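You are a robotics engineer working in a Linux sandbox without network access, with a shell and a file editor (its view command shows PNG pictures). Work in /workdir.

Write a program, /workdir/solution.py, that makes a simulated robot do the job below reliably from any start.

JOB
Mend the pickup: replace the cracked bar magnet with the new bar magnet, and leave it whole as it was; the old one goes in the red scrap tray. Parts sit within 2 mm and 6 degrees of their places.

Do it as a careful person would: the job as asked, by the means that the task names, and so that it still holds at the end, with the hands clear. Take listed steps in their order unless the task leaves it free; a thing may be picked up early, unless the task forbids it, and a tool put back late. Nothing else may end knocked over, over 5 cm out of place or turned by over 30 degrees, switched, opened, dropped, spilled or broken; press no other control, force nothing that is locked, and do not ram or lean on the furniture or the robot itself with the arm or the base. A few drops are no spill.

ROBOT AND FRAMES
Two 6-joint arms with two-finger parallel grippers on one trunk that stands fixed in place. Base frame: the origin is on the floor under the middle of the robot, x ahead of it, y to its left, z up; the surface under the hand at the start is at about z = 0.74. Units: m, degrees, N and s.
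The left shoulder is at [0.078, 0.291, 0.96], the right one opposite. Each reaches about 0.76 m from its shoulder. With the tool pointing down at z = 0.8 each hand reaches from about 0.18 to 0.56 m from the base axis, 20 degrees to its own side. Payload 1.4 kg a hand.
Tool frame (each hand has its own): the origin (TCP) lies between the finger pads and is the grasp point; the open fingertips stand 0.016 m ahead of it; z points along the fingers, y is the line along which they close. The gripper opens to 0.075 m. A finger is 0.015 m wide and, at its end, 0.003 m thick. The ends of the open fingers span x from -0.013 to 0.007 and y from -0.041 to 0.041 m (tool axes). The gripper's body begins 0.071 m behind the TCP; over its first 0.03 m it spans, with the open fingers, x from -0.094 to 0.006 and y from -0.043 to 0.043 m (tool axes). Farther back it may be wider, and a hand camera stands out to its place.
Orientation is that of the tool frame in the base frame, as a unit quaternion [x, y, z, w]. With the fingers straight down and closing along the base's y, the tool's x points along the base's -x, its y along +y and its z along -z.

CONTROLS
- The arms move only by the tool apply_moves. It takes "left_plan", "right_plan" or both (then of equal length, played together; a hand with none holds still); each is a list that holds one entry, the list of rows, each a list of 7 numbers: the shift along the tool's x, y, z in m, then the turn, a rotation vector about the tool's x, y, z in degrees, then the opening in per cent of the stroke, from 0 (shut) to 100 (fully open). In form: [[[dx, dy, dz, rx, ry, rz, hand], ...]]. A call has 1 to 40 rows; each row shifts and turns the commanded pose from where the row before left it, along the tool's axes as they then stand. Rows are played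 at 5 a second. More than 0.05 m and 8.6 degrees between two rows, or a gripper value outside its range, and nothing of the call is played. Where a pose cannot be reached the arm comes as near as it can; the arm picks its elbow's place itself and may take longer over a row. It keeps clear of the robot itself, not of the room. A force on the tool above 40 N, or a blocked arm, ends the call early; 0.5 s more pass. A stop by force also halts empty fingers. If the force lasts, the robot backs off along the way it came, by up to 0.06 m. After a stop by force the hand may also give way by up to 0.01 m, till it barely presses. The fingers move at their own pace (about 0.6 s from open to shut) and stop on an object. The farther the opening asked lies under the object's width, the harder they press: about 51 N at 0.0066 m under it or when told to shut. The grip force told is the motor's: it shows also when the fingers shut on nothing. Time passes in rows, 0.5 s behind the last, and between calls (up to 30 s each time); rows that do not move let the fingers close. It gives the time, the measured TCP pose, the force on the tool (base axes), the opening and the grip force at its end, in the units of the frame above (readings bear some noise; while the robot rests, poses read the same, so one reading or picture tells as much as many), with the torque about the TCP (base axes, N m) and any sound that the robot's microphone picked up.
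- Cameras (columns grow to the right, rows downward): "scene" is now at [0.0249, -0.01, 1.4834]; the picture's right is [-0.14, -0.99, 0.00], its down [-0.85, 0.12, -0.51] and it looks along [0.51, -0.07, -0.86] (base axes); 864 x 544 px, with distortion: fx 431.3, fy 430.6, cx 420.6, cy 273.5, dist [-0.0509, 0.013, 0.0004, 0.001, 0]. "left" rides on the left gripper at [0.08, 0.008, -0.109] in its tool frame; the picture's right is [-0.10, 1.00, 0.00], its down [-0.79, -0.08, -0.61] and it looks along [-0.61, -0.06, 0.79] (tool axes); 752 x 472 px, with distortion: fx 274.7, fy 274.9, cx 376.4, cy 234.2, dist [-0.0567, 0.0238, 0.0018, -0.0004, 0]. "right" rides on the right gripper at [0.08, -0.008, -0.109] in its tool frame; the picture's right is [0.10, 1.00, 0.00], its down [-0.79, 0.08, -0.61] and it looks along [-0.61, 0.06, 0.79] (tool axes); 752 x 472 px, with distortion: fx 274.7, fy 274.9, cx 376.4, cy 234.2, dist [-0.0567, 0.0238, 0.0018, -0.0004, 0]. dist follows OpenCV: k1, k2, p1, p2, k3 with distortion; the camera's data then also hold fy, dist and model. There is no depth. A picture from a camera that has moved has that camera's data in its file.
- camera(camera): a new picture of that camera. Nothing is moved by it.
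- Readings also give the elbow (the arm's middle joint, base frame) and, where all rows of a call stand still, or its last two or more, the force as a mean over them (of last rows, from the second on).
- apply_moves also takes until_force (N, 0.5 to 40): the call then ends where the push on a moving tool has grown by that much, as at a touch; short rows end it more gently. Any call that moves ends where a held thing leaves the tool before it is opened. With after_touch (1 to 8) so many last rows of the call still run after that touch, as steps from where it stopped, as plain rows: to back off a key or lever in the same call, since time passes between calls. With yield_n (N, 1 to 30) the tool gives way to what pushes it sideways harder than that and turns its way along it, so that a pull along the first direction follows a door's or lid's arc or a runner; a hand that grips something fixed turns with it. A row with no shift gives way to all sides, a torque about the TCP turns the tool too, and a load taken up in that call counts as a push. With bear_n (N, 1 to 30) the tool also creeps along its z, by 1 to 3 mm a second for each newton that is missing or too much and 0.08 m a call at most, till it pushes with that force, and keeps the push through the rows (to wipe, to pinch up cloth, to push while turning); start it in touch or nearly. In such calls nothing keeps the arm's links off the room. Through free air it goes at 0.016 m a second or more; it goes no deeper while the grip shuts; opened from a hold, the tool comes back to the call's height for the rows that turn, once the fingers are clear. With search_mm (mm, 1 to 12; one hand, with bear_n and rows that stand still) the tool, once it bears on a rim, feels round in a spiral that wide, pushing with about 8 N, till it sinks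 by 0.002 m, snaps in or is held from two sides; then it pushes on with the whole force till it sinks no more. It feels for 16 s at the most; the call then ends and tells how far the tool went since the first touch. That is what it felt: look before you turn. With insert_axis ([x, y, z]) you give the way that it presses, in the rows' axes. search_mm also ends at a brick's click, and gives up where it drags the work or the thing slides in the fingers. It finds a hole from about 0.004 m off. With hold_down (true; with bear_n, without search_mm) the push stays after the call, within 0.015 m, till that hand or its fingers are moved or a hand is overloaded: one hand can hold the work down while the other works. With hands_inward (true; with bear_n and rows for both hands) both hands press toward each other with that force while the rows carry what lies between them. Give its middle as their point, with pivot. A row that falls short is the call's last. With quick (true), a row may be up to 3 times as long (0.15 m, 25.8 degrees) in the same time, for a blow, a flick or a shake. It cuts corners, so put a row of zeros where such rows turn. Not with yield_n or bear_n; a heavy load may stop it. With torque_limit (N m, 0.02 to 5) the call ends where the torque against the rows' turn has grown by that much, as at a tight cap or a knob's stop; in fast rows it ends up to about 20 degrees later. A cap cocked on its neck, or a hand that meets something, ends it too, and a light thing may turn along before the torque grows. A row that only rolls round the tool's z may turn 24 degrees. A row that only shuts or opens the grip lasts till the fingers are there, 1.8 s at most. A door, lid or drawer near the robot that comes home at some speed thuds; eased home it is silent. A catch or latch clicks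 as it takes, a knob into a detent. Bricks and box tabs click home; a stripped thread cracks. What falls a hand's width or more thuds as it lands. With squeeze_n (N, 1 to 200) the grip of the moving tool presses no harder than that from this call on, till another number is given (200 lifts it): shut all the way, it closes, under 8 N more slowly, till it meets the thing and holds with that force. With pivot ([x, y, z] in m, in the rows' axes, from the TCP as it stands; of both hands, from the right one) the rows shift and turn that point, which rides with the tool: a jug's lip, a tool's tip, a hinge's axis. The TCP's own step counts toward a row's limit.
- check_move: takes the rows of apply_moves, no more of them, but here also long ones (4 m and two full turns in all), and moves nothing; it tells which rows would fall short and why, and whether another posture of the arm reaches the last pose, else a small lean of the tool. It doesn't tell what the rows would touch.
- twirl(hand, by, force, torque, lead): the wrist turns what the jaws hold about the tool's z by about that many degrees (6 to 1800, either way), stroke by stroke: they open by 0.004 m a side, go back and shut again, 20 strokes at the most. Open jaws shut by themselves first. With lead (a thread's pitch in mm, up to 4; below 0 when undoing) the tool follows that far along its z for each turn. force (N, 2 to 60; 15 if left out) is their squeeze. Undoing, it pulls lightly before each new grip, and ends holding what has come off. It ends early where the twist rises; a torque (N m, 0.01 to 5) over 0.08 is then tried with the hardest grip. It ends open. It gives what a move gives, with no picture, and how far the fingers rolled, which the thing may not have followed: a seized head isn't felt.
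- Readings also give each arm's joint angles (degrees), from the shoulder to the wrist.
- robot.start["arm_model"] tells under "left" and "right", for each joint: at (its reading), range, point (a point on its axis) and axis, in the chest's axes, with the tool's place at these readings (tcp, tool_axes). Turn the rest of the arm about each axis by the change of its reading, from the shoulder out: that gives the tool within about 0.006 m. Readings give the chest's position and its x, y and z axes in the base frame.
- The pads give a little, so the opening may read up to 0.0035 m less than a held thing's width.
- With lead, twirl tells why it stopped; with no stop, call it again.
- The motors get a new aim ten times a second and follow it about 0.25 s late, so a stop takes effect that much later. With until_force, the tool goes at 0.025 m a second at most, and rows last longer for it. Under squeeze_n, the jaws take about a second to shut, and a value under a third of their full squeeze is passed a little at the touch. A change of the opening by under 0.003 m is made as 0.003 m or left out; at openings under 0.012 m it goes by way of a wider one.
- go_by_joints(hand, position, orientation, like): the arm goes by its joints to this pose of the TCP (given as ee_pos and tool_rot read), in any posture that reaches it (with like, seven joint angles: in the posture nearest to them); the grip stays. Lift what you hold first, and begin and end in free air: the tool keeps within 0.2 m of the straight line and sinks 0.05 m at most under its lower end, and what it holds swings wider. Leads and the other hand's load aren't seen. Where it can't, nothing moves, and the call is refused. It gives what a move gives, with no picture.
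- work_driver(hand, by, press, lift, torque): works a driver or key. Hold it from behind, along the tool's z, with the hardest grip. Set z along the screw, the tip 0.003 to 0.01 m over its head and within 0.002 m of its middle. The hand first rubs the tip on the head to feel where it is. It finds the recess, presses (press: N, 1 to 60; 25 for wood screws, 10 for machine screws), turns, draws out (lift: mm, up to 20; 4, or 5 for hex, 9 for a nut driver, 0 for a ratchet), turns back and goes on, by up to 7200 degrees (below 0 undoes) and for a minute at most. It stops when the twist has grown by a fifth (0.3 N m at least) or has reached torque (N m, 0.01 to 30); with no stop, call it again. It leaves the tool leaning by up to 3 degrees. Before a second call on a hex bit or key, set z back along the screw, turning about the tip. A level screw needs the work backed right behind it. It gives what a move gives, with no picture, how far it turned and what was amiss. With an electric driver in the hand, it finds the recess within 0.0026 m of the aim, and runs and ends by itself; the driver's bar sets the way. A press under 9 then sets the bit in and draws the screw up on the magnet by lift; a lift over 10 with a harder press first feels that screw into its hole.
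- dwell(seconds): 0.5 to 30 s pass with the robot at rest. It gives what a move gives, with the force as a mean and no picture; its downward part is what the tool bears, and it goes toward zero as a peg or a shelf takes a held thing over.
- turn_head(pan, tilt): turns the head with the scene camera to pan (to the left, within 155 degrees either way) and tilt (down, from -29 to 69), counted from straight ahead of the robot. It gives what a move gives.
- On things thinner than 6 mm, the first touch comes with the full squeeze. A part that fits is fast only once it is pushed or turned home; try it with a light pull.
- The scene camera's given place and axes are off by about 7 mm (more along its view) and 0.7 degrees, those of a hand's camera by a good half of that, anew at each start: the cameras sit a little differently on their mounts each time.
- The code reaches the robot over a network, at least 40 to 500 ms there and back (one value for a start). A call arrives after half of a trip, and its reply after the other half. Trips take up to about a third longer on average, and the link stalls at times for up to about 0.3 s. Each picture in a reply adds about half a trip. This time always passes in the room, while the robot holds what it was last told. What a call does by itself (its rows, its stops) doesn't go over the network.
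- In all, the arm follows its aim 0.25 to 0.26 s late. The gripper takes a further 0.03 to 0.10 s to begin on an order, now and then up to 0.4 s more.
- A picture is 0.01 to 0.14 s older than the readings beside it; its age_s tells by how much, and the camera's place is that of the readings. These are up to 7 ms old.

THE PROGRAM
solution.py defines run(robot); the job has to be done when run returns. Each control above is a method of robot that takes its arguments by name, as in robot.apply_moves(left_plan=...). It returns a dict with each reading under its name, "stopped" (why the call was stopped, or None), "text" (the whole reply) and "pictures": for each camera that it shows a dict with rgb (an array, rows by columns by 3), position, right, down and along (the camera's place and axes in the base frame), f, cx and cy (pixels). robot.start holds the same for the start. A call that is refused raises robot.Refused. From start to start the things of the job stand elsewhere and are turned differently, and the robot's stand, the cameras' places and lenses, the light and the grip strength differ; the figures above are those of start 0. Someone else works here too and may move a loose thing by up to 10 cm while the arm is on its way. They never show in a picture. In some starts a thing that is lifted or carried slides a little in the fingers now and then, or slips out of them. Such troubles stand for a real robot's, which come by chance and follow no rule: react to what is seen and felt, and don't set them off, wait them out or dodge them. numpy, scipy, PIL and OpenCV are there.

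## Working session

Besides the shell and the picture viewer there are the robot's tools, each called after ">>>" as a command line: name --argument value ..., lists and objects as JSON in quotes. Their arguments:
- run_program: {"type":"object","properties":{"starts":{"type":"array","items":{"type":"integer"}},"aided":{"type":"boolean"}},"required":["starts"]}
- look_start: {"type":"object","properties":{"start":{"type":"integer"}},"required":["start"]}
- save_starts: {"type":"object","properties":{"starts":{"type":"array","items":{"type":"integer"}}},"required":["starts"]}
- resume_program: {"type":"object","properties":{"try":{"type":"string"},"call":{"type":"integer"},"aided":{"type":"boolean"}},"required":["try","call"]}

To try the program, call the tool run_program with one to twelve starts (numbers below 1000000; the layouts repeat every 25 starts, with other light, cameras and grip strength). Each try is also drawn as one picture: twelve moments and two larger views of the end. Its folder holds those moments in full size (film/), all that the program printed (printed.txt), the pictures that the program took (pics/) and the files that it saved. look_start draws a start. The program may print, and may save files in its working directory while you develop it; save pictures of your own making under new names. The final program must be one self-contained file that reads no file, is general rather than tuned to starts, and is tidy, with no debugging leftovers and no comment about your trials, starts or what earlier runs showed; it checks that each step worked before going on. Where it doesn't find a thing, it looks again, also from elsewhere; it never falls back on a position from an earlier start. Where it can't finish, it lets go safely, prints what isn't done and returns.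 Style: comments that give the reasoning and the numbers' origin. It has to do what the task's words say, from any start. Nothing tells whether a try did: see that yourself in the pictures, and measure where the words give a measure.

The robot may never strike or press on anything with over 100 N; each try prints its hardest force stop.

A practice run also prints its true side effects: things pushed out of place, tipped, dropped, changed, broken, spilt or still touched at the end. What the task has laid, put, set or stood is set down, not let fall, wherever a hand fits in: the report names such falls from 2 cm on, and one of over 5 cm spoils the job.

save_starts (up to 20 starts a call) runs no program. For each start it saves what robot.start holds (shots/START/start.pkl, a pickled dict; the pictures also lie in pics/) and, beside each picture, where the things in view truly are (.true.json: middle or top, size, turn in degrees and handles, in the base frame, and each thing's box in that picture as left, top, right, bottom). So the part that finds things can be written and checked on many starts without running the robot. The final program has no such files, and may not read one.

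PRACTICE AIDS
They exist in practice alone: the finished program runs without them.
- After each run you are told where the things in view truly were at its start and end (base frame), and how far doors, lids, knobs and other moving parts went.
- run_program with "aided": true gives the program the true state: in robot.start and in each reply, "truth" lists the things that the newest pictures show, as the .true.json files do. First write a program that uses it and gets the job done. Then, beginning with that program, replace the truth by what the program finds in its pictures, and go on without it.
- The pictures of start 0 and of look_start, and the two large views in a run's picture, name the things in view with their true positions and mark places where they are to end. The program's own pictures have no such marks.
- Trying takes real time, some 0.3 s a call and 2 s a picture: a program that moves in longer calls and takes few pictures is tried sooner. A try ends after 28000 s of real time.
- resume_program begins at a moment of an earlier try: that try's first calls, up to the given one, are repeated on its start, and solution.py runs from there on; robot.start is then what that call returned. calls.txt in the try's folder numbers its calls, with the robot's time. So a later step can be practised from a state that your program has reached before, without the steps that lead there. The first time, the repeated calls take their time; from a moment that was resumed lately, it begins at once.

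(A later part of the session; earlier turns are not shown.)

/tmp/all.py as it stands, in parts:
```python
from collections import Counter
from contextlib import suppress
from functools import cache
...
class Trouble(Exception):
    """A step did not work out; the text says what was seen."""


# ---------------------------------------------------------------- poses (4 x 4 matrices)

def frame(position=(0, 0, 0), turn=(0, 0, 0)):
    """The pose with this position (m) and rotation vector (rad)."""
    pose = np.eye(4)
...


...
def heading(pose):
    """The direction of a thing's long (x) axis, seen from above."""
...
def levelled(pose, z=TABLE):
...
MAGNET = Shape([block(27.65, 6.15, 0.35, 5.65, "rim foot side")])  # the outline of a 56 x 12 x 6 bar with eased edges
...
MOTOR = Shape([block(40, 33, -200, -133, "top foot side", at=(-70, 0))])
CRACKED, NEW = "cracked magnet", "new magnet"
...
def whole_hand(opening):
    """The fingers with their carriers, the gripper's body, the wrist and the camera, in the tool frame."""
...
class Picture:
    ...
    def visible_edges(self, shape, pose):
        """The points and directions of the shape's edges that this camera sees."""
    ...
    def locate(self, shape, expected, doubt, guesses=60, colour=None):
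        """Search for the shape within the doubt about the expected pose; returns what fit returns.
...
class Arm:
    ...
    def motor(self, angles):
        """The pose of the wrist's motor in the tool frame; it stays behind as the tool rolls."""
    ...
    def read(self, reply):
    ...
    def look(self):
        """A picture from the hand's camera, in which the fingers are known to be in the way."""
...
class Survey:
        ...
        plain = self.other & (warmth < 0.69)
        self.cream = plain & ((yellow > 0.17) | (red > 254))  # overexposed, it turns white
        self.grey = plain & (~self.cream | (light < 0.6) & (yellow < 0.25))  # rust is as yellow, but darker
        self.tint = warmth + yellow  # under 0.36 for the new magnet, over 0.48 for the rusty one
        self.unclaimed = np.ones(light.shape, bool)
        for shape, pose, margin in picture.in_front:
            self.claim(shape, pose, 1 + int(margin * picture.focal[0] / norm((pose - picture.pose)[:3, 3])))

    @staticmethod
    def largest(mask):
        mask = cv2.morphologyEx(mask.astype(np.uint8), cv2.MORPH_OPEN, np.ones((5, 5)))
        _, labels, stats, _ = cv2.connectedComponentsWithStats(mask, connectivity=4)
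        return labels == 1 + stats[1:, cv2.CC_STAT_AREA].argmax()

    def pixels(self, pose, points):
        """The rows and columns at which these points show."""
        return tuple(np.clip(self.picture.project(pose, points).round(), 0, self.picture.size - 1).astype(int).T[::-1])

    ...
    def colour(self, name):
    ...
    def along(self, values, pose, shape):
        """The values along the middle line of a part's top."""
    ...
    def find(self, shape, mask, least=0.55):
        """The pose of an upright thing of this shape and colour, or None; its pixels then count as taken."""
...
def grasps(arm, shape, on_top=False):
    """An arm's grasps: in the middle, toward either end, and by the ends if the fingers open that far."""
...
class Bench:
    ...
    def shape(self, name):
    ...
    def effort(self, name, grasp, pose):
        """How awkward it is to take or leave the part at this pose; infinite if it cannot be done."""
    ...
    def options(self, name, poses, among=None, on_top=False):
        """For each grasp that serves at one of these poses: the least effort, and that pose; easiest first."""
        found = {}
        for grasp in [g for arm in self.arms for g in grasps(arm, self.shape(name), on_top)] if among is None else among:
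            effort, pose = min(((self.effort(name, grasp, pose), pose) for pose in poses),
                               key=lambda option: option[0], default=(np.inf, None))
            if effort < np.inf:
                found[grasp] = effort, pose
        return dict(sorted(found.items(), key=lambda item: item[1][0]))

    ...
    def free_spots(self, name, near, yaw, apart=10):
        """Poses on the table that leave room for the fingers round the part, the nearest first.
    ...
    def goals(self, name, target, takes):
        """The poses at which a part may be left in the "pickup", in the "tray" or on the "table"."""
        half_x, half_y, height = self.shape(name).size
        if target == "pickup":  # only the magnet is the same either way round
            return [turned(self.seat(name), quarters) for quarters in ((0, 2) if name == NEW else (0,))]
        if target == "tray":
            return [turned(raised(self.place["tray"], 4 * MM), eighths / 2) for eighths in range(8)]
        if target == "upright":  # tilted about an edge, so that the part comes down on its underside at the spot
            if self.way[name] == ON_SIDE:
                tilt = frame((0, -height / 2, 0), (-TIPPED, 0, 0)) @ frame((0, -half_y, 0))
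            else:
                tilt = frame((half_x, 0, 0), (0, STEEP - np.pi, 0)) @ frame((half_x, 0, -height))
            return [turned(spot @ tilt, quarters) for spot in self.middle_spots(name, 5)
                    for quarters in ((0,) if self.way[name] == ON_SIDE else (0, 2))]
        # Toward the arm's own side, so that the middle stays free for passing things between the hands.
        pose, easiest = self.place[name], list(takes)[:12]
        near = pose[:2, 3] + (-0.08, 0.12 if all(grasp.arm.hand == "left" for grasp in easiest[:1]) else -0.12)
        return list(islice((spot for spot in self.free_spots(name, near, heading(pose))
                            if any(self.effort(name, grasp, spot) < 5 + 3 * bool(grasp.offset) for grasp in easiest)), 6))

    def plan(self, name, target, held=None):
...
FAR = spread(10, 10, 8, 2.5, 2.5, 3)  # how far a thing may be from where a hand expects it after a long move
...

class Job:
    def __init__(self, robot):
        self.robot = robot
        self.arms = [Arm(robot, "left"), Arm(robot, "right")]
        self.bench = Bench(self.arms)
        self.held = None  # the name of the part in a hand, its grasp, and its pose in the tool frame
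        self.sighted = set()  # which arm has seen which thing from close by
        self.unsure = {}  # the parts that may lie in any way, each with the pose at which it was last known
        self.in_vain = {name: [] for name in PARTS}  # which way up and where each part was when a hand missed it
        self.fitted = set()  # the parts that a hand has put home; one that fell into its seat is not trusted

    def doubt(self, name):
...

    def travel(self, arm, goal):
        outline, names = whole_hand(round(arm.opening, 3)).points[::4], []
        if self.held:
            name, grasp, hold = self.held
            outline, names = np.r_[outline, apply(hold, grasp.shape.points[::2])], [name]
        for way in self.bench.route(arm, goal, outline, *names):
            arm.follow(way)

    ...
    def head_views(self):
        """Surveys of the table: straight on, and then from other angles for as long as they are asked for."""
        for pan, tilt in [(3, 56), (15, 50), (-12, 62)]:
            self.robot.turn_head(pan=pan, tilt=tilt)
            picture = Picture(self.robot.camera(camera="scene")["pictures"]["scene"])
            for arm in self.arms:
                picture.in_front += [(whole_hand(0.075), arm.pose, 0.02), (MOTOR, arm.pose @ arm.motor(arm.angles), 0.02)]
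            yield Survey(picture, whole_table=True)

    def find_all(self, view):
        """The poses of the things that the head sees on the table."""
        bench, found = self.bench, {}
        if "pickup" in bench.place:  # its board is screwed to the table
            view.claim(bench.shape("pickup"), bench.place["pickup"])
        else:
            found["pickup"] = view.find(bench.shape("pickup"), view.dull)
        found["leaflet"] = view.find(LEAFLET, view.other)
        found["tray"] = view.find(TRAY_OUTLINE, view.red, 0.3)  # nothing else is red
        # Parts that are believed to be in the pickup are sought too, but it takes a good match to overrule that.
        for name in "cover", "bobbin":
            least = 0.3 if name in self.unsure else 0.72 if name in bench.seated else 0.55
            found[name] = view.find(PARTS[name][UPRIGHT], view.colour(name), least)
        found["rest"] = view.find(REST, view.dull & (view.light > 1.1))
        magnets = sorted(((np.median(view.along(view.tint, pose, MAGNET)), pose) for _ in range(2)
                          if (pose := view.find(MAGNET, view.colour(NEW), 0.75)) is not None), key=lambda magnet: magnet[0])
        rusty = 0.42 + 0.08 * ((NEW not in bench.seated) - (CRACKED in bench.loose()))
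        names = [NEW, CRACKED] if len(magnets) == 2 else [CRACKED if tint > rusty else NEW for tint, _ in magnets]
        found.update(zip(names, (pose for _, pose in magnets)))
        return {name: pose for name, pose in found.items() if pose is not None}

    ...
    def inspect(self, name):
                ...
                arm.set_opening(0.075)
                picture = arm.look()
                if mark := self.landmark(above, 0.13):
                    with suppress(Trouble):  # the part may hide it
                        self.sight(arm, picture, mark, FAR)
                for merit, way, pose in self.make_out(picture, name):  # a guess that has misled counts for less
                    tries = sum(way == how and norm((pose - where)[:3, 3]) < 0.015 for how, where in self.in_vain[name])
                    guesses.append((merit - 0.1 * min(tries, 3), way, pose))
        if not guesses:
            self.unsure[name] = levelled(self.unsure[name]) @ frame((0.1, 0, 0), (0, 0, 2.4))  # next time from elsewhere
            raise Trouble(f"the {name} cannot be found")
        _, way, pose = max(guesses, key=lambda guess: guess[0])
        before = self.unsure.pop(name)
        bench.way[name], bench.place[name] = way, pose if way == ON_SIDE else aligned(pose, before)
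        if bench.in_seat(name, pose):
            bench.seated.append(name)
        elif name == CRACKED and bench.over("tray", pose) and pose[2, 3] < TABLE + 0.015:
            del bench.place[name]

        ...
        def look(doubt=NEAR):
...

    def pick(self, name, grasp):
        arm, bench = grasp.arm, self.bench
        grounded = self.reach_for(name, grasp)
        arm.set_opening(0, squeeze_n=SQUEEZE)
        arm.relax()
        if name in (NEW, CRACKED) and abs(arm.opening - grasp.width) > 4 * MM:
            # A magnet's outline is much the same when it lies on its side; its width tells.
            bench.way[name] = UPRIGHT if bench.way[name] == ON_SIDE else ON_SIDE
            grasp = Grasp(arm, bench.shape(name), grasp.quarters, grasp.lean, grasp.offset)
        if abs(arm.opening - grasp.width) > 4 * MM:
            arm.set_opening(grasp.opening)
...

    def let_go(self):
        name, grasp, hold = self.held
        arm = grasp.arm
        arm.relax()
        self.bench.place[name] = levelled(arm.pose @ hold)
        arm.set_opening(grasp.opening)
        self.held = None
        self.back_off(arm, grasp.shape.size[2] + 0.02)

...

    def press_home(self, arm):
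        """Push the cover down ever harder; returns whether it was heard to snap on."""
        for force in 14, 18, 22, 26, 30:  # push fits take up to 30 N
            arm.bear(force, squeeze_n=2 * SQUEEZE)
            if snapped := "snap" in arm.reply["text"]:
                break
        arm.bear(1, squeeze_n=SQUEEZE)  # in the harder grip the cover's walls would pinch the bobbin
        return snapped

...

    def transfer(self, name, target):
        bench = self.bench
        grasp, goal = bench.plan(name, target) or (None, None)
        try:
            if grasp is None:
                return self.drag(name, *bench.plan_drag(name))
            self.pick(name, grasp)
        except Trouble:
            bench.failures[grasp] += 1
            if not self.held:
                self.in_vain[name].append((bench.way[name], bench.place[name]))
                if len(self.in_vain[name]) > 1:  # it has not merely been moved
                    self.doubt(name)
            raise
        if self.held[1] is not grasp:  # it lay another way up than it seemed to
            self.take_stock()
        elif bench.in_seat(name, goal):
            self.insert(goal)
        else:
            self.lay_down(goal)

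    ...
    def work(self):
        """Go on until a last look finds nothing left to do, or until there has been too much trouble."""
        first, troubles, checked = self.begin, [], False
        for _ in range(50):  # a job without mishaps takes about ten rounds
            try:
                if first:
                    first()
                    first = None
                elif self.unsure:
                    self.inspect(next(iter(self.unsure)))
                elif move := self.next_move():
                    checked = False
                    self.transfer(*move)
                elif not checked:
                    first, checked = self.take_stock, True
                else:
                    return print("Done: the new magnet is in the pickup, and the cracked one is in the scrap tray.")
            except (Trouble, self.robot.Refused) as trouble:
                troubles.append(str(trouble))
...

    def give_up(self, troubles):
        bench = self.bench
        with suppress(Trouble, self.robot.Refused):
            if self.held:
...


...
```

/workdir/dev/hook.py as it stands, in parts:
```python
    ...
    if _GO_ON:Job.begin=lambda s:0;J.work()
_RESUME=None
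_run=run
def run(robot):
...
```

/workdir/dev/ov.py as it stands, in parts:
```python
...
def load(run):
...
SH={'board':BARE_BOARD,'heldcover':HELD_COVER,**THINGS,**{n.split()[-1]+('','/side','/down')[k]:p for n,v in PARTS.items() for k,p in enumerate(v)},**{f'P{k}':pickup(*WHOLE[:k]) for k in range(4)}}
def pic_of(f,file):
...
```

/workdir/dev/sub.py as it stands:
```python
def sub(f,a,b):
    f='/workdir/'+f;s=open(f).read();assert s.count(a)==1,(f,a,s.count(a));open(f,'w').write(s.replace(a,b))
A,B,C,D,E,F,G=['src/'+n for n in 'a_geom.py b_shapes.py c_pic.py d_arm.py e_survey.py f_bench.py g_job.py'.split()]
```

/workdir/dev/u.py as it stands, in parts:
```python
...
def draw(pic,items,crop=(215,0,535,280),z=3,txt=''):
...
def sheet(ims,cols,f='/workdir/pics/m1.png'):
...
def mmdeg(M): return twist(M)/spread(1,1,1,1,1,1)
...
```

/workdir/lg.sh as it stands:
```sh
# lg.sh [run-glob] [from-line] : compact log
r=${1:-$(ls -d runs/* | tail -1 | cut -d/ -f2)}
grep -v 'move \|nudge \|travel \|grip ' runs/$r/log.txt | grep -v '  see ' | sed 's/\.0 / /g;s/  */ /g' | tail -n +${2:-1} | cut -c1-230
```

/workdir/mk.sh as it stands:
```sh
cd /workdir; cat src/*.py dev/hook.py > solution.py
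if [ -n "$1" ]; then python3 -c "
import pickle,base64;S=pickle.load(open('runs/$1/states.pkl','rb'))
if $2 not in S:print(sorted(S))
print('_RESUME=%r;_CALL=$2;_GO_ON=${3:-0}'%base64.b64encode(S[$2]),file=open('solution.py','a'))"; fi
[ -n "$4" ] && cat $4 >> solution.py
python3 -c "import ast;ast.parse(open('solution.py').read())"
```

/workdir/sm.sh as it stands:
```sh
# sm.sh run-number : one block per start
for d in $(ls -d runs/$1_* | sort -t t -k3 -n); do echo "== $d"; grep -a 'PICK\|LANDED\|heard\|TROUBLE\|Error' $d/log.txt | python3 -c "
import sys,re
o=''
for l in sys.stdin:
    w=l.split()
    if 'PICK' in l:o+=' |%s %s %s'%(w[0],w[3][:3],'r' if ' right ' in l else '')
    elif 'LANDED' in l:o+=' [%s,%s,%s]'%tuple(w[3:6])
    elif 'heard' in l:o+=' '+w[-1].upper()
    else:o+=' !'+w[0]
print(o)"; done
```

```bash
cd /workdir; python3 - <<'E'
exec(open('dev/sub.py').read())
sub(A,'from collections import Counter\n','''"""Mend the pickup: swap its cracked bar magnet for the new one, and put it together again.

The head's camera maps the table. The cover, the bobbin and the cracked magnet then come off in turn, and the
new magnet, the bobbin and the cover go on. The motors tell a hand's pose only to some millimetres and degrees,
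so each hand is steered by its own camera: a known shape is fitted to the edges in the picture, which gives
the hand's true pose against that thing.

Every step is checked by the grip's width, by touch, by sound or by a look. After any trouble the hands are
emptied, the table is surveyed anew, and the next move is chosen from what then lies where.
"""
from collections import Counter
''')
sub(A,'''    """A step did not work out; the text says what was seen."""
''','''    """A step did not work out; the text says what was seen."""


MISHAPS = Trouble, ValueError, LookupError  # also a picture or a posture that the sums cannot cope with
''')
sub(F,'''        found = {}
        for grasp in [g for arm in self.arms for g in grasps(arm, self.shape(name), on_top)] if among is None else among:
''','''        if among is None:
            among = [grasp for arm in self.arms for grasp in grasps(arm, self.shape(name), on_top)]
        found = {}
        for grasp in among:
''')
sub(F,'''        return list(islice((spot for spot in self.free_spots(name, near, heading(pose))
                            if any(self.effort(name, grasp, spot) < 5 + 3 * bool(grasp.offset) for grasp in easiest)), 6))
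''','''        spots = (spot for spot in self.free_spots(name, near, heading(pose))
                 if any(self.effort(name, grasp, spot) < 5 + 3 * bool(grasp.offset) for grasp in easiest))
        return list(islice(spots, 6))
''')
sub(G,'''                picture.in_front += [(whole_hand(0.075), arm.pose, 0.02), (MOTOR, arm.pose @ arm.motor(arm.angles), 0.02)]
''','''                picture.in_front += [(whole_hand(0.075), arm.pose, 0.02),
                                     (MOTOR, arm.pose @ arm.motor(arm.angles), 0.02)]
''')
sub(G,'''        magnets = sorted(((np.median(view.along(view.tint, pose, MAGNET)), pose) for _ in range(2)
                          if (pose := view.find(MAGNET, view.colour(NEW), 0.75)) is not None), key=lambda magnet: magnet[0])
        rusty''','''        # The magnets differ by their rust; near the border between the two tints, the likelier one is meant.
        poses = [pose for _ in range(2) if (pose := view.find(MAGNET, view.colour(NEW), 0.75)) is not None]
        magnets = sorted(((np.median(view.along(view.tint, pose, MAGNET)), pose) for pose in poses),
                         key=lambda magnet: magnet[0])
        rusty''')
sub(G,'''        if not guesses:
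            self.unsure[name] = levelled(self.unsure[name]) @ frame((0.1, 0, 0), (0, 0, 2.4))  # next time from elsewhere
''','''        if not guesses:  # the next search is to begin elsewhere
            self.unsure[name] = levelled(self.unsure[name]) @ frame((0.1, 0, 0), (0, 0, 2.4))
''')
sub(G,'''    def travel(self, arm, goal):
''','''    def travel(self, arm, goal):
        """Bring the hand, with what it holds, past all known things to the goal."""
''')
sub(G,'''    def pick(self, name, grasp):
''','''    def pick(self, name, grasp):
        """Take a part, check by the opening that it is held, and lift it clear."""
''')
sub(G,'''    def let_go(self):
''','''    def let_go(self):
        """Take the pressure off, open the fingers, and draw them up past the part."""
''')
sub(G,'''    def transfer(self, name, target):
''','''    def transfer(self, name, target):
        """Move a part to its target, or a step nearer to it."""
''')
sub(G,'''    def give_up(self, troubles):
''','''    def give_up(self, troubles):
        """Set down what is held, clear the hands, and say what is left undone."""
''')
sub(G,'''    def press_home(self, arm):''','''    @staticmethod
    def press_home(arm):''')
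sub(G,'except (Trouble, self.robot.Refused) as trouble:','except (*MISHAPS, self.robot.Refused) as trouble:')
sub(G,'with suppress(Trouble, self.robot.Refused):','with suppress(*MISHAPS, self.robot.Refused):')
sub(G,'''class Job:
''','''class Job:
    """The steps of the repair, and the choice of the next one."""

''')
sub('dev/hook.py','_RESUME=None\n','_RESUME=None;MISHAPS=(Trouble,)\n')
E
for f in src/*.py; do echo "$f: $(tail -c 60 $f | od -c | tail -3 | tr -s ' ' | tr '\n' ' ' | tail -c 50)"; done; cat src/*.py > /tmp/all.py; awk 'length>120{print FNR": "length": "$0}' /tmp/all.py; python3 - <<'E'
import re
s=open('/tmp/all.py').read()
print([s[m.end():m.end()+70] for m in re.finditer(r'\n{4,}',s)]);print(repr(s[-60:]))
for m in re.finditer(r'(\n+)(# ----.*|class .*|def .*|@cache)',s):
    if len(m.group(1))!=3:print(len(m.group(1)),m.group(2)[:90])
E
```

```text
src/a_geom.py:  s e l 0000060 f . s o l i d s ) \n \n \n 0000074 
src/b_shapes.py:  a t = ( 0000060 8 3 , 0 ) ) ] ) \n \n \n 0000074 
src/c_pic.py:  / d o u b 0000060 t ) * * 2 ) ) \n \n \n 0000074 
src/d_arm.py:  e t u r 0000060 n p i c t u r e \n \n \n 0000074 
src/e_survey.py:  ( 1 - a r 0000060 o u n d / 2 ) \n \n \n 0000074 
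src/f_bench.py: n r e t 0000060 u r n b e s t \n \n \n \n 0000074 
src/g_job.py:  b ( r o 0000060 b o t ) . w o r k ( ) \n 0000074 
['# ---------------------------------------------------------------- the']
'] + troubles[-1:]))\n\n\ndef run(robot):\n    Job(robot).work()\n'
2 def frame(position=(0, 0, 0), turn=(0, 0, 0)):
2 def ring(half_x, half_y, z, radius=0, at=(0, 0)):
1 def pickup(*names):
1 def whole_hand(opening):
2 class Picture:
2 class Survey:
1 def grasps(arm, shape, on_top=False):
4 # ---------------------------------------------------------------- the job
```

```bash
cd /workdir; python3 - <<'E'
s=open('src/f_bench.py').read().rstrip('\n')+'\n\n\n';open('src/f_bench.py','w').write(s)
E
rm -rf /tmp/src_v11; cp -r src /tmp/src_v11; sh mk.sh
```

```text
(no output)
```

>>> run_program --starts '[136,137,138,139,140,141,142,143,144,145,146,147]'

```text
start 136: the program ran to its end; ended at 467 s after 244 calls; force stops 0; side effects: none; picture: runs/061_start136/film.png
truly, at the start (base frame, m): new bar magnet middle [0.358, 0.087, 0.743], turned 107.0 degrees; wound bobbin middle [0.495, 0.18, 0.782], turned -90.0 degrees; pickup cover middle [0.495, 0.18, 0.779], turned -90.0 degrees; red scrap tray top [0.505, -0.11, 0.744], turned -90.0 degrees; magnet rest middle [0.425, 0.01, 0.744], turned -90.0 degrees; red scrap tray middle [0.505, -0.11, 0.752], turned -90.0 degrees; pickup leaflet middle [0.637, 0.329, 0.873], turned -87.0 degrees
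truly, at the end (base frame, m): wound bobbin middle [0.495, 0.18, 0.782], turned -90.0 degrees; pickup cover middle [0.495, 0.18, 0.779], turned -90.0 degrees; cracked bar magnet middle [0.509, -0.107, 0.747], turned 1.0 degrees; red scrap tray top [0.505, -0.11, 0.744], turned -90.0 degrees; pickup leaflet middle [0.637, 0.329, 0.873], turned -87.0 degrees; red scrap tray middle [0.505, -0.11, 0.752], turned -90.0 degrees
Done: the new magnet is in the pickup, and the cracked one is in the scrap tray.

start 137: the program ran to its end; ended at 606 s after 281 calls; force stops 0; side effects: none; picture: runs/061_start137/film.png
truly, at the start (base frame, m): new bar magnet middle [0.384, -0.119, 0.743], turned -163.0 degrees; wound bobbin middle [0.495, 0.13, 0.782], turned -90.0 degrees; pickup cover middle [0.495, 0.13, 0.779], turned -90.0 degrees; red scrap tray top [0.505, -0.16, 0.744], turned -90.0 degrees; magnet rest middle [0.425, -0.04, 0.744], turned -90.0 degrees; red scrap tray middle [0.505, -0.16, 0.752], turned -90.0 degrees
truly, at the end (base frame, m): wound bobbin middle [0.495, 0.13, 0.782], turned -90.0 degrees; pickup cover middle [0.495, 0.13, 0.779], turned -90.0 degrees; cracked bar magnet middle [0.515, -0.156, 0.747], turned 0.0 degrees; red scrap tray top [0.505, -0.16, 0.744], turned -90.0 degrees; red scrap tray middle [0.505, -0.16, 0.752], turned -90.0 degrees; magnet rest middle [0.425, -0.04, 0.744], turned -90.0 degrees
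Done: the new magnet is in the pickup, and the cracked one is in the scrap tray.

start 138: the program ran to its end; ended at 472 s after 260 calls; force stops 0; side effects: none; picture: runs/061_start138/film.png
truly, at the start (base frame, m): new bar magnet middle [0.458, 0.241, 0.743], turned -157.0 degrees; wound bobbin middle [0.545, 0.18, 0.782], turned -90.0 degrees; pickup cover middle [0.545, 0.18, 0.779], turned -90.0 degrees; red scrap tray top [0.555, -0.11, 0.744], turned -90.0 degrees; magnet rest middle [0.475, 0.01, 0.744], turned -90.0 degrees; red scrap tray middle [0.555, -0.11, 0.752], turned -90.0 degrees; pickup leaflet middle [0.716, 0.339, 0.873], turned -87.0 degrees
truly, at the end (base frame, m): wound bobbin middle [0.544, 0.18, 0.782], turned -90.0 degrees; pickup cover middle [0.545, 0.18, 0.779], turned -90.0 degrees; cracked bar magnet middle [0.558, -0.105, 0.747], turned 1.0 degrees; red scrap tray top [0.555, -0.11, 0.744], turned -90.0 degrees
Done: the new magnet is in the pickup, and the cracked one is in the scrap tray.

start 139: the program ran to its end; ended at 483 s after 249 calls; force stops 0; side effects: none; picture: runs/061_start139/film.png
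truly, at the start (base frame, m): new bar magnet middle [0.417, 0.087, 0.743], turned -116.0 degrees; wound bobbin middle [0.545, 0.23, 0.782], turned -90.0 degrees; pickup cover middle [0.545, 0.23, 0.779], turned -90.0 degrees; red scrap tray top [0.555, -0.06, 0.744], turned -90.0 degrees; magnet rest middle [0.475, 0.06, 0.744], turned -90.0 degrees; red scrap tray middle [0.555, -0.06, 0.752], turned -90.0 degrees; pickup leaflet middle [0.702, 0.362, 0.873], turned -86.0 degrees
truly, at the end (base frame, m): wound bobbin middle [0.545, 0.23, 0.782], turned -89.0 degrees; pickup cover middle [0.545, 0.23, 0.779], turned -90.0 degrees; cracked bar magnet middle [0.559, -0.056, 0.747], turned -179.0 degrees; red scrap tray top [0.555, -0.06, 0.744], turned -90.0 degrees; magnet rest middle [0.475, 0.06, 0.744], turned -90.0 degrees
Done: the new magnet is in the pickup, and the cracked one is in the scrap tray.

start 140: the program ran to its end; ended at 497 s after 253 calls; force stops 0; side effects: none; picture: runs/061_start140/film.png
truly, at the start (base frame, m): new bar magnet middle [0.464, 0.058, 0.743], turned -39.0 degrees; wound bobbin middle [0.545, 0.13, 0.782], turned -90.0 degrees; pickup cover middle [0.545, 0.13, 0.779], turned -90.0 degrees; red scrap tray top [0.555, -0.16, 0.744], turned -90.0 degrees; magnet rest middle [0.475, -0.04, 0.744], turned -90.0 degrees; red scrap tray middle [0.555, -0.16, 0.752], turned -90.0 degrees
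truly, at the end (base frame, m): wound bobbin middle [0.546, 0.13, 0.782], turned -90.0 degrees; pickup cover middle [0.545, 0.13, 0.779], turned -90.0 degrees; cracked bar magnet middle [0.557, -0.159, 0.747], turned 0.0 degrees; red scrap tray top [0.555, -0.161, 0.744], turned -90.0 degrees
Done: the new magnet is in the pickup, and the cracked one is in the scrap tray.

start 141: the program ran to its end; ended at 480 s after 245 calls; force stops 0; side effects: none; picture: runs/061_start141/film.png
truly, at the start (base frame, m): new bar magnet middle [0.346, 0.155, 0.743], turned -98.0 degrees; wound bobbin middle [0.495, 0.18, 0.782], turned -90.0 degrees; pickup cover middle [0.495, 0.18, 0.779], turned -90.0 degrees; red scrap tray top [0.505, -0.11, 0.744], turned -90.0 degrees; magnet rest middle [0.425, 0.01, 0.744], turned -90.0 degrees; red scrap tray middle [0.505, -0.11, 0.752], turned -90.0 degrees; pickup leaflet middle [0.649, 0.246, 0.873], turned -92.0 degrees
truly, at the end (base frame, m): wound bobbin middle [0.495, 0.179, 0.782], turned -90.0 degrees; pickup cover middle [0.495, 0.18, 0.779], turned -90.0 degrees; cracked bar magnet middle [0.505, -0.108, 0.747], turned 180.0 degrees; red scrap tray top [0.505, -0.11, 0.744], turned -90.0 degrees; red scrap tray middle [0.505, -0.11, 0.752], turned -90.0 degrees
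Done: the new magnet is in the pickup, and the cracked one is in the scrap tray.

start 142: the program ran to its end; ended at 516 s after 266 calls; force stops 0; side effects: none; picture: runs/061_start142/film.png
truly, at the start (base frame, m): new bar magnet middle [0.569, 0.017, 0.743], turned 85.0 degrees; wound bobbin middle [0.495, 0.18, 0.782], turned -90.0 degrees; pickup cover middle [0.495, 0.18, 0.779], turned -90.0 degrees; red scrap tray top [0.505, -0.11, 0.744], turned -90.0 degrees; magnet rest middle [0.425, 0.01, 0.744], turned -90.0 degrees; red scrap tray middle [0.505, -0.11, 0.752], turned -90.0 degrees; pickup leaflet middle [0.673, 0.283, 0.873], turned -90.0 degrees
truly, at the end (base frame, m): wound bobbin middle [0.494, 0.18, 0.782], turned -90.0 degrees; pickup cover middle [0.495, 0.18, 0.779], turned -90.0 degrees; cracked bar magnet middle [0.509, -0.107, 0.747], turned 1.0 degrees; red scrap tray top [0.506, -0.11, 0.744], turned -90.0 degrees
Done: the new magnet is in the pickup, and the cracked one is in the scrap tray.

start 143: the program ran to its end; ended at 505 s after 269 calls; force stops 0; side effects: none; picture: runs/061_start143/film.png
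truly, at the start (base frame, m): new bar magnet middle [0.503, 0.016, 0.743], turned -116.0 degrees; wound bobbin middle [0.495, 0.13, 0.782], turned -90.0 degrees; pickup cover middle [0.495, 0.13, 0.779], turned -90.0 degrees; red scrap tray top [0.505, -0.16, 0.744], turned -90.0 degrees; magnet rest middle [0.425, -0.04, 0.744], turned -90.0 degrees; red scrap tray middle [0.505, -0.16, 0.752], turned -90.0 degrees
truly, at the end (base frame, m): wound bobbin middle [0.496, 0.13, 0.782], turned -90.0 degrees; pickup cover middle [0.495, 0.13, 0.779], turned -90.0 degrees; cracked bar magnet middle [0.505, -0.159, 0.747], turned -180.0 degrees; red scrap tray top [0.509, -0.16, 0.744], turned -90.0 degrees; red scrap tray middle [0.509, -0.16, 0.752], turned -90.0 degrees; magnet rest middle [0.425, -0.04, 0.744], turned -90.0 degrees
Done: the new magnet is in the pickup, and the cracked one is in the scrap tray.

start 144: the program ran to its end; ended at 413 s after 226 calls; force stops 0; side effects: none; picture: runs/061_start144/film.png
truly, at the start (base frame, m): new bar magnet middle [0.37, -0.021, 0.743], turned -43.0 degrees; wound bobbin middle [0.495, 0.03, 0.782], turned -90.0 degrees; pickup cover middle [0.495, 0.03, 0.779], turned -90.0 degrees; red scrap tray top [0.463, -0.232, 0.744], turned -4.0 degrees; magnet rest middle [0.425, -0.14, 0.744], turned -90.0 degrees; red scrap tray middle [0.463, -0.232, 0.752], turned -4.0 degrees; pickup leaflet middle [0.641, 0.129, 0.873], turned -89.0 degrees
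truly, at the end (base frame, m): wound bobbin middle [0.495, 0.031, 0.782], turned -91.0 degrees; pickup cover middle [0.495, 0.03, 0.779], turned -90.0 degrees; cracked bar magnet middle [0.461, -0.231, 0.747], turned 132.0 degrees; red scrap tray top [0.463, -0.232, 0.744], turned -4.0 degrees; red scrap tray middle [0.463, -0.232, 0.752], turned -4.0 degrees; magnet rest middle [0.425, -0.14, 0.744], turned -90.0 degrees
133 the left hand does not see the 
Done: the new magnet is in the pickup, and the cracked one is in the scrap tray.

start 145: the program ran to its end; ended at 699 s after 373 calls; force stops 0; side effects: none; picture: runs/061_start145/film.png
truly, at the start (base frame, m): new bar magnet middle [0.377, 0.033, 0.743], turned 156.0 degrees; wound bobbin middle [0.495, 0.08, 0.782], turned -90.0 degrees; pickup cover middle [0.495, 0.08, 0.779], turned -90.0 degrees; red scrap tray top [0.505, -0.21, 0.744], turned -90.0 degrees; magnet rest middle [0.425, -0.09, 0.744], turned -90.0 degrees; red scrap tray middle [0.505, -0.21, 0.752], turned -90.0 degrees; pickup leaflet middle [0.651, 0.171, 0.873], turned -93.0 degrees
truly, at the end (base frame, m): wound bobbin middle [0.496, 0.08, 0.782], turned -90.0 degrees; pickup cover middle [0.495, 0.08, 0.779], turned -90.0 degrees; cracked bar magnet middle [0.505, -0.209, 0.747], turned 134.0 degrees; red scrap tray top [0.505, -0.21, 0.744], turned -90.0 degrees; red scrap tray middle [0.505, -0.21, 0.752], turned -90.0 degrees; magnet rest middle [0.425, -0.09, 0.744], turned -90.0 degrees
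245 the new magnet does not go int 
Done: the new magnet is in the pickup, and the cracked one is in the scrap tray.

start 146: the program ran to its end; ended at 711 s after 435 calls; force stops 0; side effects: none; picture: runs/061_start146/film.png
truly, at the start (base frame, m): new bar magnet middle [0.467, 0.058, 0.743], turned -72.0 degrees; wound bobbin middle [0.545, 0.08, 0.782], turned -90.0 degrees; pickup cover middle [0.545, 0.08, 0.779], turned -90.0 degrees; red scrap tray top [0.498, -0.187, 0.744], turned 0.0 degrees; magnet rest middle [0.475, -0.09, 0.744], turned -90.0 degrees; red scrap tray middle [0.498, -0.187, 0.752], turned 0.0 degrees; pickup leaflet middle [0.728, 0.193, 0.873], turned -91.0 degrees
truly, at the end (base frame, m): wound bobbin middle [0.546, 0.08, 0.782], turned -90.0 degrees; pickup cover middle [0.545, 0.08, 0.779], turned -89.0 degrees; cracked bar magnet middle [0.497, -0.187, 0.747], turned 90.0 degrees; red scrap tray top [0.498, -0.187, 0.744], turned 0.0 degrees; red scrap tray middle [0.498, -0.187, 0.752], turned 0.0 degrees; magnet rest middle [0.475, -0.09, 0.744], turned -90.0 degrees
130 the left hand does not see the 
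278 the left arm does not reach [0 
Done: the new magnet is in the pickup, and the cracked one is in the scrap tray.

start 147: the program ran to its end; ended at 799 s after 372 calls; force stops 0; side effects: none; picture: runs/061_start147/film.png
truly, at the start (base frame, m): new bar magnet middle [0.555, -0.051, 0.743], turned -109.0 degrees; wound bobbin middle [0.545, 0.08, 0.782], turned -90.0 degrees; pickup cover middle [0.545, 0.08, 0.779], turned -90.0 degrees; red scrap tray top [0.486, -0.184, 0.744], turned -10.0 degrees; magnet rest middle [0.475, -0.09, 0.744], turned -90.0 degrees; red scrap tray middle [0.486, -0.184, 0.752], turned -10.0 degrees
truly, at the end (base frame, m): wound bobbin middle [0.546, 0.08, 0.782], turned -90.0 degrees; pickup cover middle [0.545, 0.08, 0.779], turned -90.0 degrees; cracked bar magnet middle [0.488, -0.182, 0.747], turned -10.0 degrees; red scrap tray top [0.486, -0.183, 0.744], turned -10.0 degrees; red scrap tray middle [0.486, -0.183, 0.752], turned -10.0 degrees; magnet rest middle [0.475, -0.09, 0.744], turned -90.0 degrees
287 the left hand does not see the 
288 there is no clear way for the  
289 there is no clear way for the  
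290 there is no clear way for the  
Done: the new magnet is in the pickup, and the cracked one is in the scrap tray.
```

```bash
cd /workdir; sh sm.sh 061 | cut -c1-330; sh lg.sh 061_start147 | awk '$1>=235 && $1<=330' | cut -c1-170 | head -60
```

```text
== runs/061_start136
 |4 cov  POP |34 bob  |62 cra  |88 cra r |122 new  [-0.7,-0.4,-0.1] |160 bob  [0.4,0.2,-0.1] |195 cov  [0.4,0.1,0.9] SNAP
== runs/061_start137
 |4 cov  POP |36 bob  |64 cra  |91 cra r |125 new r |153 new  [0.8,0.6,-0.1] |191 bob  [0.1,0.0,-0.3] |231 cov  [-0.2,0.6,0.9] SNAP
== runs/061_start138
 |4 cov  POP |36 bob  |69 cra  |101 cra r |133 new  [-0.5,0.6,1.1] |179 bob  [0.6,0.3,0.0] |215 cov  [0.3,-0.7,1.2] SNAP
== runs/061_start139
 |4 cov  POP |37 bob  |68 cra  |94 cra r |126 new  [0.5,0.7,-0.0] |162 bob  [-0.0,-0.7,-0.3] |200 cov  [-0.2,0.6,0.6] SNAP
== runs/061_start140
 |4 cov  POP |35 bob  |64 cra  |88 cra r |119 new  [-0.6,-0.7,0.2] |162 bob  [0.9,-0.7,-1.3] |197 cov  [0.1,0.5,0.3] SNAP
== runs/061_start141
 |4 cov  POP |34 bob  |65 cra  |91 cra r |123 new  [-0.1,0.0,0.5] |164 bob  [-0.5,0.1,-0.1] |198 cov  [-0.0,0.0,0.8] SNAP
== runs/061_start142
 |4 cov  POP |34 bob  |61 cra  |87 cra r |119 new r |149 new  [-0.2,-0.3,0.2] |187 bob  [-0.0,0.4,-0.0] |223 cov  [0.1,-0.5,1.0] SNAP
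== runs/061_start143
 |4 cov  POP |34 bob  |64 cra  |92 cra r |123 new r |156 new  [0.3,0.3,0.1] |192 bob  [-0.6,-0.0,-0.2] |226 cov  [0.1,0.2,0.7] SNAP
== runs/061_start144
 |4 cov  POP |39 bob  |67 cra r |99 new  [-0.1,-0.2,0.6] |130 bob  !133 |138 bob  [0.3,0.7,-0.1] |174 cov  [-0.0,0.2,0.7] SNAP
== runs/061_start145
 |4 cov  POP |34 bob  |64 cra r |96 new  [1.2,1.8,6.0] [1.0,2.1,7.2] [1.2,2.4,8.0] [1.4,3.0,7.4] [1.2,1.9,8.7] [0.3,2.3,7.5] [1.4,1.6,7.9] [0.7,0.9,7.6] !245 |261 new  [0.3,0.4,0.3] |293 bob  [0.0,0.7,-0.5] |327 cov  [-0.3,-0.5,1.4] SNAP
== runs/061_start146
 |4 cov  POP |33 bob  |70 cra  |95 cra r |125 new  !130 |135 new  [0.5,1.1,5.3] [0.8,3.2,6.4] [0.7,1.8,6.4] [1.1,1.7,6.8] [0.7,3.3,6.9] [0.9,1.6,6.7] [1.9,2.5,7.8] [1.9,4.1,7.6] !278 |294 new  [-0.3,0.4,0.3] |344 bob  [-0.5,0.1,0.4] |378 cov  [-1.4,1.2,17.8] [1.3,0.2,0.5] SNAP
== runs/061_start147
 |4 cov  POP |38 bob  |75 cra  |102 cra r |135 new r |164 new  [-0.0,0.6,2.4] [-0.6,0.6,1.0] |216 bob  [-0.5,0.9,0.4] |265 cov  !287 !288 !289 !290 |305 cov  [-0.3,1.6,0.8] SNAP
238 518 INSERT
257 550 steer -0.7 -0.4 h20 y-0.1 | 1.7 0.6 h11 y0.2 | 1.1 0.7 h8 y0.2 | 1.1 0.7 h8 y0 | -1.1 -1 h0 y-0.1 | 0.1 -0.9 h11 y-0.1 | -0.5 -0.8 h7 y-0.2 | -0.5 -0.4 h7 y-0.2 m
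261 557 LANDED -0.5 0.9 0.4 0.3 0.2 0.3 
265 564 in seat bobbin 0.91
265 564 TRANSFER cover -> pickup
265 564 PICK cover left lean 30 ends False off 0 way 0 at 449.9 200.2 740 0 0 -89.3
274 584 steer -1.1 0.5 h22 y-0.1 | 1.4 0.2 h14 y-0.1 | -0.2 -0.6 h4 y-0.3 m0.79 tilt 0.6 2.8 elbow 91
282 598 INSERT
287 611 TROUBLE the left hand does not see the pickup where it was
287 611 steer m0.09 tilt -2.6 -8.7 elbow 18
288 614 LAY 450 200 740 0 0 -89.4
288 614 TROUBLE there is no clear way for the left hand
289 616 LAY 450 200 740 0 0 -89.4
289 616 TROUBLE there is no clear way for the left hand
290 618 LAY 450 200 740 0 0 -89.4
290 618 TROUBLE there is no clear way for the left hand
291 620 LAY 450 200 740 0 0 -89.4
294 628 SLID 0.1 0 0.4 0.4 -2.7 0 0.71 
305 653 ODD 
305 653 SURVEY body 0 0 0; pickup 543 77 -90; leaflet 625 224 -90; tray 488 -187 169; rest 475 -93 -90; new magnet 543 77 -90; bobbin 543 77 -90; cover 454 202 -89; sill 
305 653 TRANSFER cover -> pickup
305 653 PICK cover left lean 30 ends False off 0 way 0 at 454.2 201.6 740 0 0 -88.9
314 678 steer 1 -0.5 h24 y-0.3 | -1.1 -2 h15 y-0.2 | -0.7 0.7 h5 y0.1 m0.78 tilt -0 2 elbow 91
326 698 INSERT
```

```bash
cd /workdir; sh lg.sh 061_start146 | awk '$1>=125 && $1<=330' | cut -c1-250 | head -60
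```

```text
125 236 TRANSFER new magnet -> pickup
125 236 PICK new magnet left lean 25 ends False off 0 way 0 at 476.7 53.2 740 0 0 -70.9
130 254 TROUBLE the left hand does not see the new magnet where it was
135 266 ODD 
135 266 SURVEY body 0 0 0; pickup 557 75 -90; leaflet 655 190 -91; tray 510 -197 -179; rest 486 -99 -89; new magnet 488 111 -72; bobbin 551 244 -90; cover 469 222 -90; sill 559 74 -90
135 266 TRANSFER new magnet -> pickup
135 266 PICK new magnet left lean 30 ends False off 0 way 0 at 487.9 110.5 740 0 0 -71.8
144 287 steer 1.5 -1 h25 y0.2 | -0.4 -0.9 h18 y-0.5 | -0.1 0 h6 y-0.4 m0.69 tilt 0.4 1.4 elbow 97
151 298 SLID 0 0.1 1.2 -0 2 -0 0.73 
151 298 INSERT
170 322 steer -2.8 0.1 h23 y-0.1 | 1.6 -1.4 h19 y-0.3 | 1 -1.2 h14 y-0.5 | 0.5 1.2 h10 y-0.2 | -0.1 0.9 h5 y0.3 | -1 0.7 h5 y0.2 | 1.5 0.9 h5 y-0.1 | 0.1 -0 h4 y0 m0.63 tilt -0.2 0.3 elbow 55
173 326 LANDED 0.5 1.1 5.3 0.2 -0.8 0.4 
175 328 SLID 0 0 0.8 0 -3.9 0 0.74 
183 338 steer -1.9 1.5 h27 y0 | -1 -0.1 h23 y-0.1 | 0.8 -1 h13 y-0.2 | 0.4 -0.2 h11 y-0 m0.67 tilt -0.1 -0.9 elbow 51
186 342 LANDED 0.8 3.2 6.4 1.5 -0.4 0.1 
188 344 SLID -0 -0 0.2 0 -3.3 0 0.87 
194 352 steer -0.6 1.6 h27 y-0.1 | -0.7 -0.3 h22 y-0 | -0.3 -0.3 h10 y-0.1 m0.67 tilt -1.1 -0.3 elbow 47
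197 356 LANDED 0.7 1.8 6.4 0.5 -1.1 0.2 
199 358 SLID 0 0 0.3 0 -2.5 -0 0.85 
205 365 SLID -0 -0 -0.3 -0 -1.6 0.1 0.79 
207 367 steer -0.9 -0.3 h28 y0.2 | -0.3 -0.1 h14 y-0.3 | -0.6 0.7 h4 y0.2 | 0.1 0.2 h3 y0.2 m0.68 tilt -1.4 -0.1 elbow 44
210 372 LANDED 1.1 1.7 6.8 0.6 -1.6 -0 
218 381 steer -0.4 -2.2 h23 y-0.3 | -1.7 -1.3 h14 y-0.2 | 0.2 0.1 h11 y-0.1 m0.70 tilt -0.3 -0.8 elbow 39
221 385 LANDED 0.7 3.3 6.9 1.2 -0.1 -0 
223 387 SLID 0 -0 -0.7 0.1 -2.4 0 0.85 
229 395 steer -2 1.2 h27 y0.6 | -0.2 -0.2 h21 y0.3 | -0.7 -0.1 h5 y-0.2 m0.73 tilt 0.5 -0.2 elbow 36
232 399 LANDED 0.9 1.6 6.7 0.6 0.4 0 
234 401 SLID 0 -0 0.4 -0.1 -3.1 0.1 0.90 
238 406 SLID -0 -0 -0.4 -0 -4.4 0.1 0.80 
240 408 SLID 0.1 0 0.8 -0.2 2 0 0.83 
244 413 SLID 0 0 0.5 -0 -2.9 0 0.71 
256 426 steer 2 1 h16 y-0.1 | -0.7 1.6 h3 y0.2 | -2.3 0.6 h21 y0.1 | 0.1 -1.2 h11 y-0.1 | 1.1 -0.3 h10 y0 | -1.6 1.1 h2 y0.2 | 1.5 1.2 h17 y0 | -1.7 -0.2 h15 y-0.1 | -1.8 -0.3 h9 y-0 | -1.6 -0.1 h9 y-0 | -0.3 0.7 h6 y-0.1 m0.76 ti
259 430 LANDED 1.9 2.5 7.8 0.7 -6 -0.2 
261 432 SLID 0.1 -0 -0.1 0.1 3.3 -0 0.84 
267 440 SLID 0 -0 0.3 -0 -2.1 0 0.72 
275 448 steer -3.5 -1.8 h26 y-0.1 | -0.2 -1.6 h18 y-0 | -0.2 -0.7 h11 y-0.1 | 2.5 0.9 h3 y-0 | -3 0.8 h11 y-0.1 | -0.8 0.6 h7 y0.2 | -0.7 0.5 h7 y0.2 m0.76 tilt -2.9 -1 elbow 17
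278 452 LANDED 1.9 4.1 7.6 1.3 -2.7 0.1 
278 452 TROUBLE the left arm does not reach [0.561 0.072 0.817]
279 454 LAY 430 120 740 0 0 -89.9
294 486 ODD 
294 486 SURVEY body 0 0 0; pickup 557 75 -90; leaflet 655 190 -91; tray 510 -197 -179; rest 486 -99 -89; new magnet 429 117 -89; bobbin 551 244 -90; cover 469 222 -90; sill 559 74 -90
294 486 TRANSFER new magnet -> pickup
294 486 PICK new magnet left lean 30 ends False off 0 way 0 at 428.5 117.2 740 0 0 -89.4
303 506 steer 1.6 -1.9 h24 y-0.1 | -1 0.5 h15 y-0.2 | 1.2 0.3 h6 y0.1 m0.71 tilt 0.4 1.7 elbow 107
310 517 INSERT
```

```bash
cd /workdir; awk '$1>=274 && $1<=296' runs/061_start147/log.txt | cut -c1-170; python3 dev/ov.py 061_start147 3 1.6 282 285 287
```

```text
274   584   steer -1.1 0.5 h22 y-0.1 | 1.4 0.2 h14 y-0.1 | -0.2 -0.6 h4 y-0.3  m0.79 tilt   0.6   2.8 elbow 91
275   587     nudge  -3.7   1.5  -9.4 |  -0.6  -2.8   0.3  left   1.2  -0.2   0.1 |  -0.4  -2.6  -0.1  F  -1.6   0.1   1.6
276   589     nudge   3.4  -0.7  -4.4 |  -0.4  -2.6  -0.1  left   2.6   1.7   1.0 |  -0.3  -1.5  -0.1  F  -0.2  -0.3  -0.1
277   589       see cover   0.80   2.2  -0.6  -0.2   0.1   0.0  -0.2
278   592   grip 0.0 -> 34.6
280   594       see heldcover 0.65   1.1  -0.2  -1.0   0.2  -0.4  -0.1
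282   598 INSERT
282   598   travel left err  -6.3  -6.2   2.9  -0.6  -3.6  -0.2
285   607       see P2      0.54  -3.9 -16.5 -14.5  -3.7   1.9  -0.4
285   607       see P2      0.55  -4.0 -16.5 -14.6  -3.8   2.1  -0.5
287   611 TROUBLE the left hand does not see the pickup where it was
287   611   steer   m0.09 tilt  -2.6  -8.7 elbow 18
288   614 LAY 450.0 200.0 740.0   0.0   0.0 -89.4
288   614   travel left err   2.2  -5.7  17.9  -2.7  -7.4   0.3
288   614 TROUBLE there is no clear way for the left hand
289   616 LAY 450.0 200.0 740.0   0.0   0.0 -89.4
289   616   travel left err   2.2  -5.7  17.9  -2.7  -7.4   0.3
289   616 TROUBLE there is no clear way for the left hand
290   618 LAY 450.0 200.0 740.0   0.0   0.0 -89.4
290   618   travel left err   2.2  -5.7  17.9  -2.7  -7.4   0.3
290   618 TROUBLE there is no clear way for the left hand
291   620 LAY 450.0 200.0 740.0   0.0   0.0 -89.4
291   620   travel left err   2.2  -5.7  17.9  -2.7  -7.4   0.3
294   628       SLID   0.1   0.0   0.4   0.4  -2.7   0.0 0.71 
296   634     nudge  -3.4   0.5 -15.3 |   0.4  -1.5  -0.1  left  -2.4   0.7 -12.8 |   0.6   0.2  -0.0  F  -0.3   1.8  14.3
```

View /workdir/pics/m1.png

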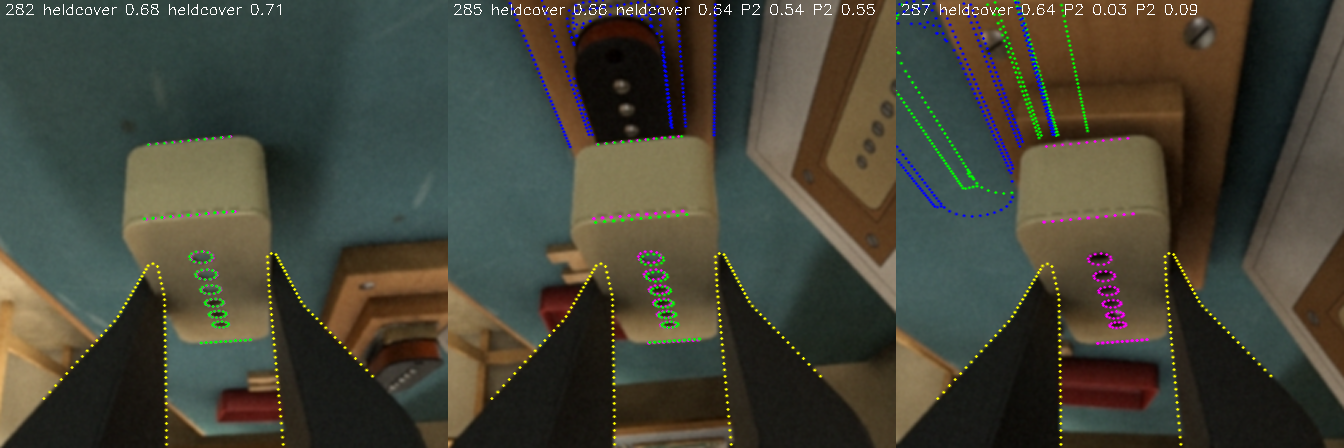

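```bash
cd /workdir; cat > dev/i1.py <<'E'
exec(open('/workdir/dev/ov.py').read().split("if __name__")[0])
F,files=load(sys.argv[1]);ims=[]
for c in map(int,sys.argv[2:]):
    fs=[f for f in F if f[0] and int(f[0].split('_')[0])==c];f=fs[-1];p=pic_of(f,files[c]);sh=SH[f[1]]
    print(c,'fit %.2f'%f[4],mmdeg(inv(f[2])@f[3]),len(p.visible_edges(sh,f[2])[0]),len(p.visible_edges(sh,f[3])[0]))
    R=[]
    for k,d in enumerate([FAR,.5*FAR,.3*FAR,2*FAR,FAR*(1,1,.4,.4,.4,1)]):
        for n in 100,300:
            r=p.locate(sh,f[2],d,n);print('  ',k,n,'%.2f'%r[1],mmdeg(inv(f[2])@r[0]));R.append(r)
    b=max(R,key=lambda r:r[1])
    for M in f[2],f[3],b[0]:ims.append(draw(p,[(sh,M)],(225,0,525,300),1.6,str(c)))
sheet(ims,3)
E
python3 dev/i1.py 061_start147 285 287
```

```text
285 fit 0.55 [ -4.03 -16.53 -14.64  -3.84   2.06  -0.49] 304 300
   0 100 0.54 [ -3.94 -16.46 -14.48  -3.67   1.86  -0.45]
   0 300 0.54 [ -4.05 -16.44 -14.42  -3.51   1.92  -0.47]
   1 100 0.54 [ -3.96 -16.25 -13.94  -2.88   1.49  -0.47]
   1 300 0.54 [ -3.97 -16.26 -13.96  -2.90   1.52  -0.48]
   2 100 0.45 [ -3.35 -15.87 -12.93  -1.84   0.27  -0.28]
   2 300 0.45 [ -3.39 -15.79 -12.80  -1.85   0.22  -0.19]
   3 100 0.54 [ -4.32 -16.45 -14.47  -3.52   2.20  -0.52]
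   3 300 0.55 [ -3.82 -16.51 -14.57  -3.90   1.84  -0.41]
   4 100 0.52 [ -3.83 -16.17 -13.70  -2.65   1.21  -0.44]
   4 300 0.53 [ -3.86 -16.18 -13.72  -2.65   1.25  -0.45]
287 fit 0.09 [  2.77 -14.21   5.31  -0.55   0.43  -1.40] 359 442
   0 100 0.18 [ 14.70 -28.21   8.39 -11.95   0.78  -1.72]
   0 300 0.21 [ 10.70  29.08  -0.37   0.93   0.13  -1.59]
   1 100 0.08 [  2.18 -14.33   4.60  -0.45  -0.05  -1.02]
   1 300 0.06 [  1.57 -14.96   2.78   0.18   0.12   0.79]
   2 100 0.06 [ -1.17 -14.67   1.47   0.29  -0.02  -0.16]
   2 300 0.08 [ -1.33 -14.44   0.94   0.45  -0.22  -0.91]
   3 100 0.24 [ 43.52  33.25  20.89   1.33   5.67  -2.94]
   3 300 0.37 [ 40.36  34.66  24.84   7.67   4.67  -3.01]
   4 100 0.10 [  6.41 -23.18   1.47  -0.12  -0.01  -1.55]
   4 300 0.21 [  9.55  29.01  -0.62   0.42   0.11  -1.63]
```

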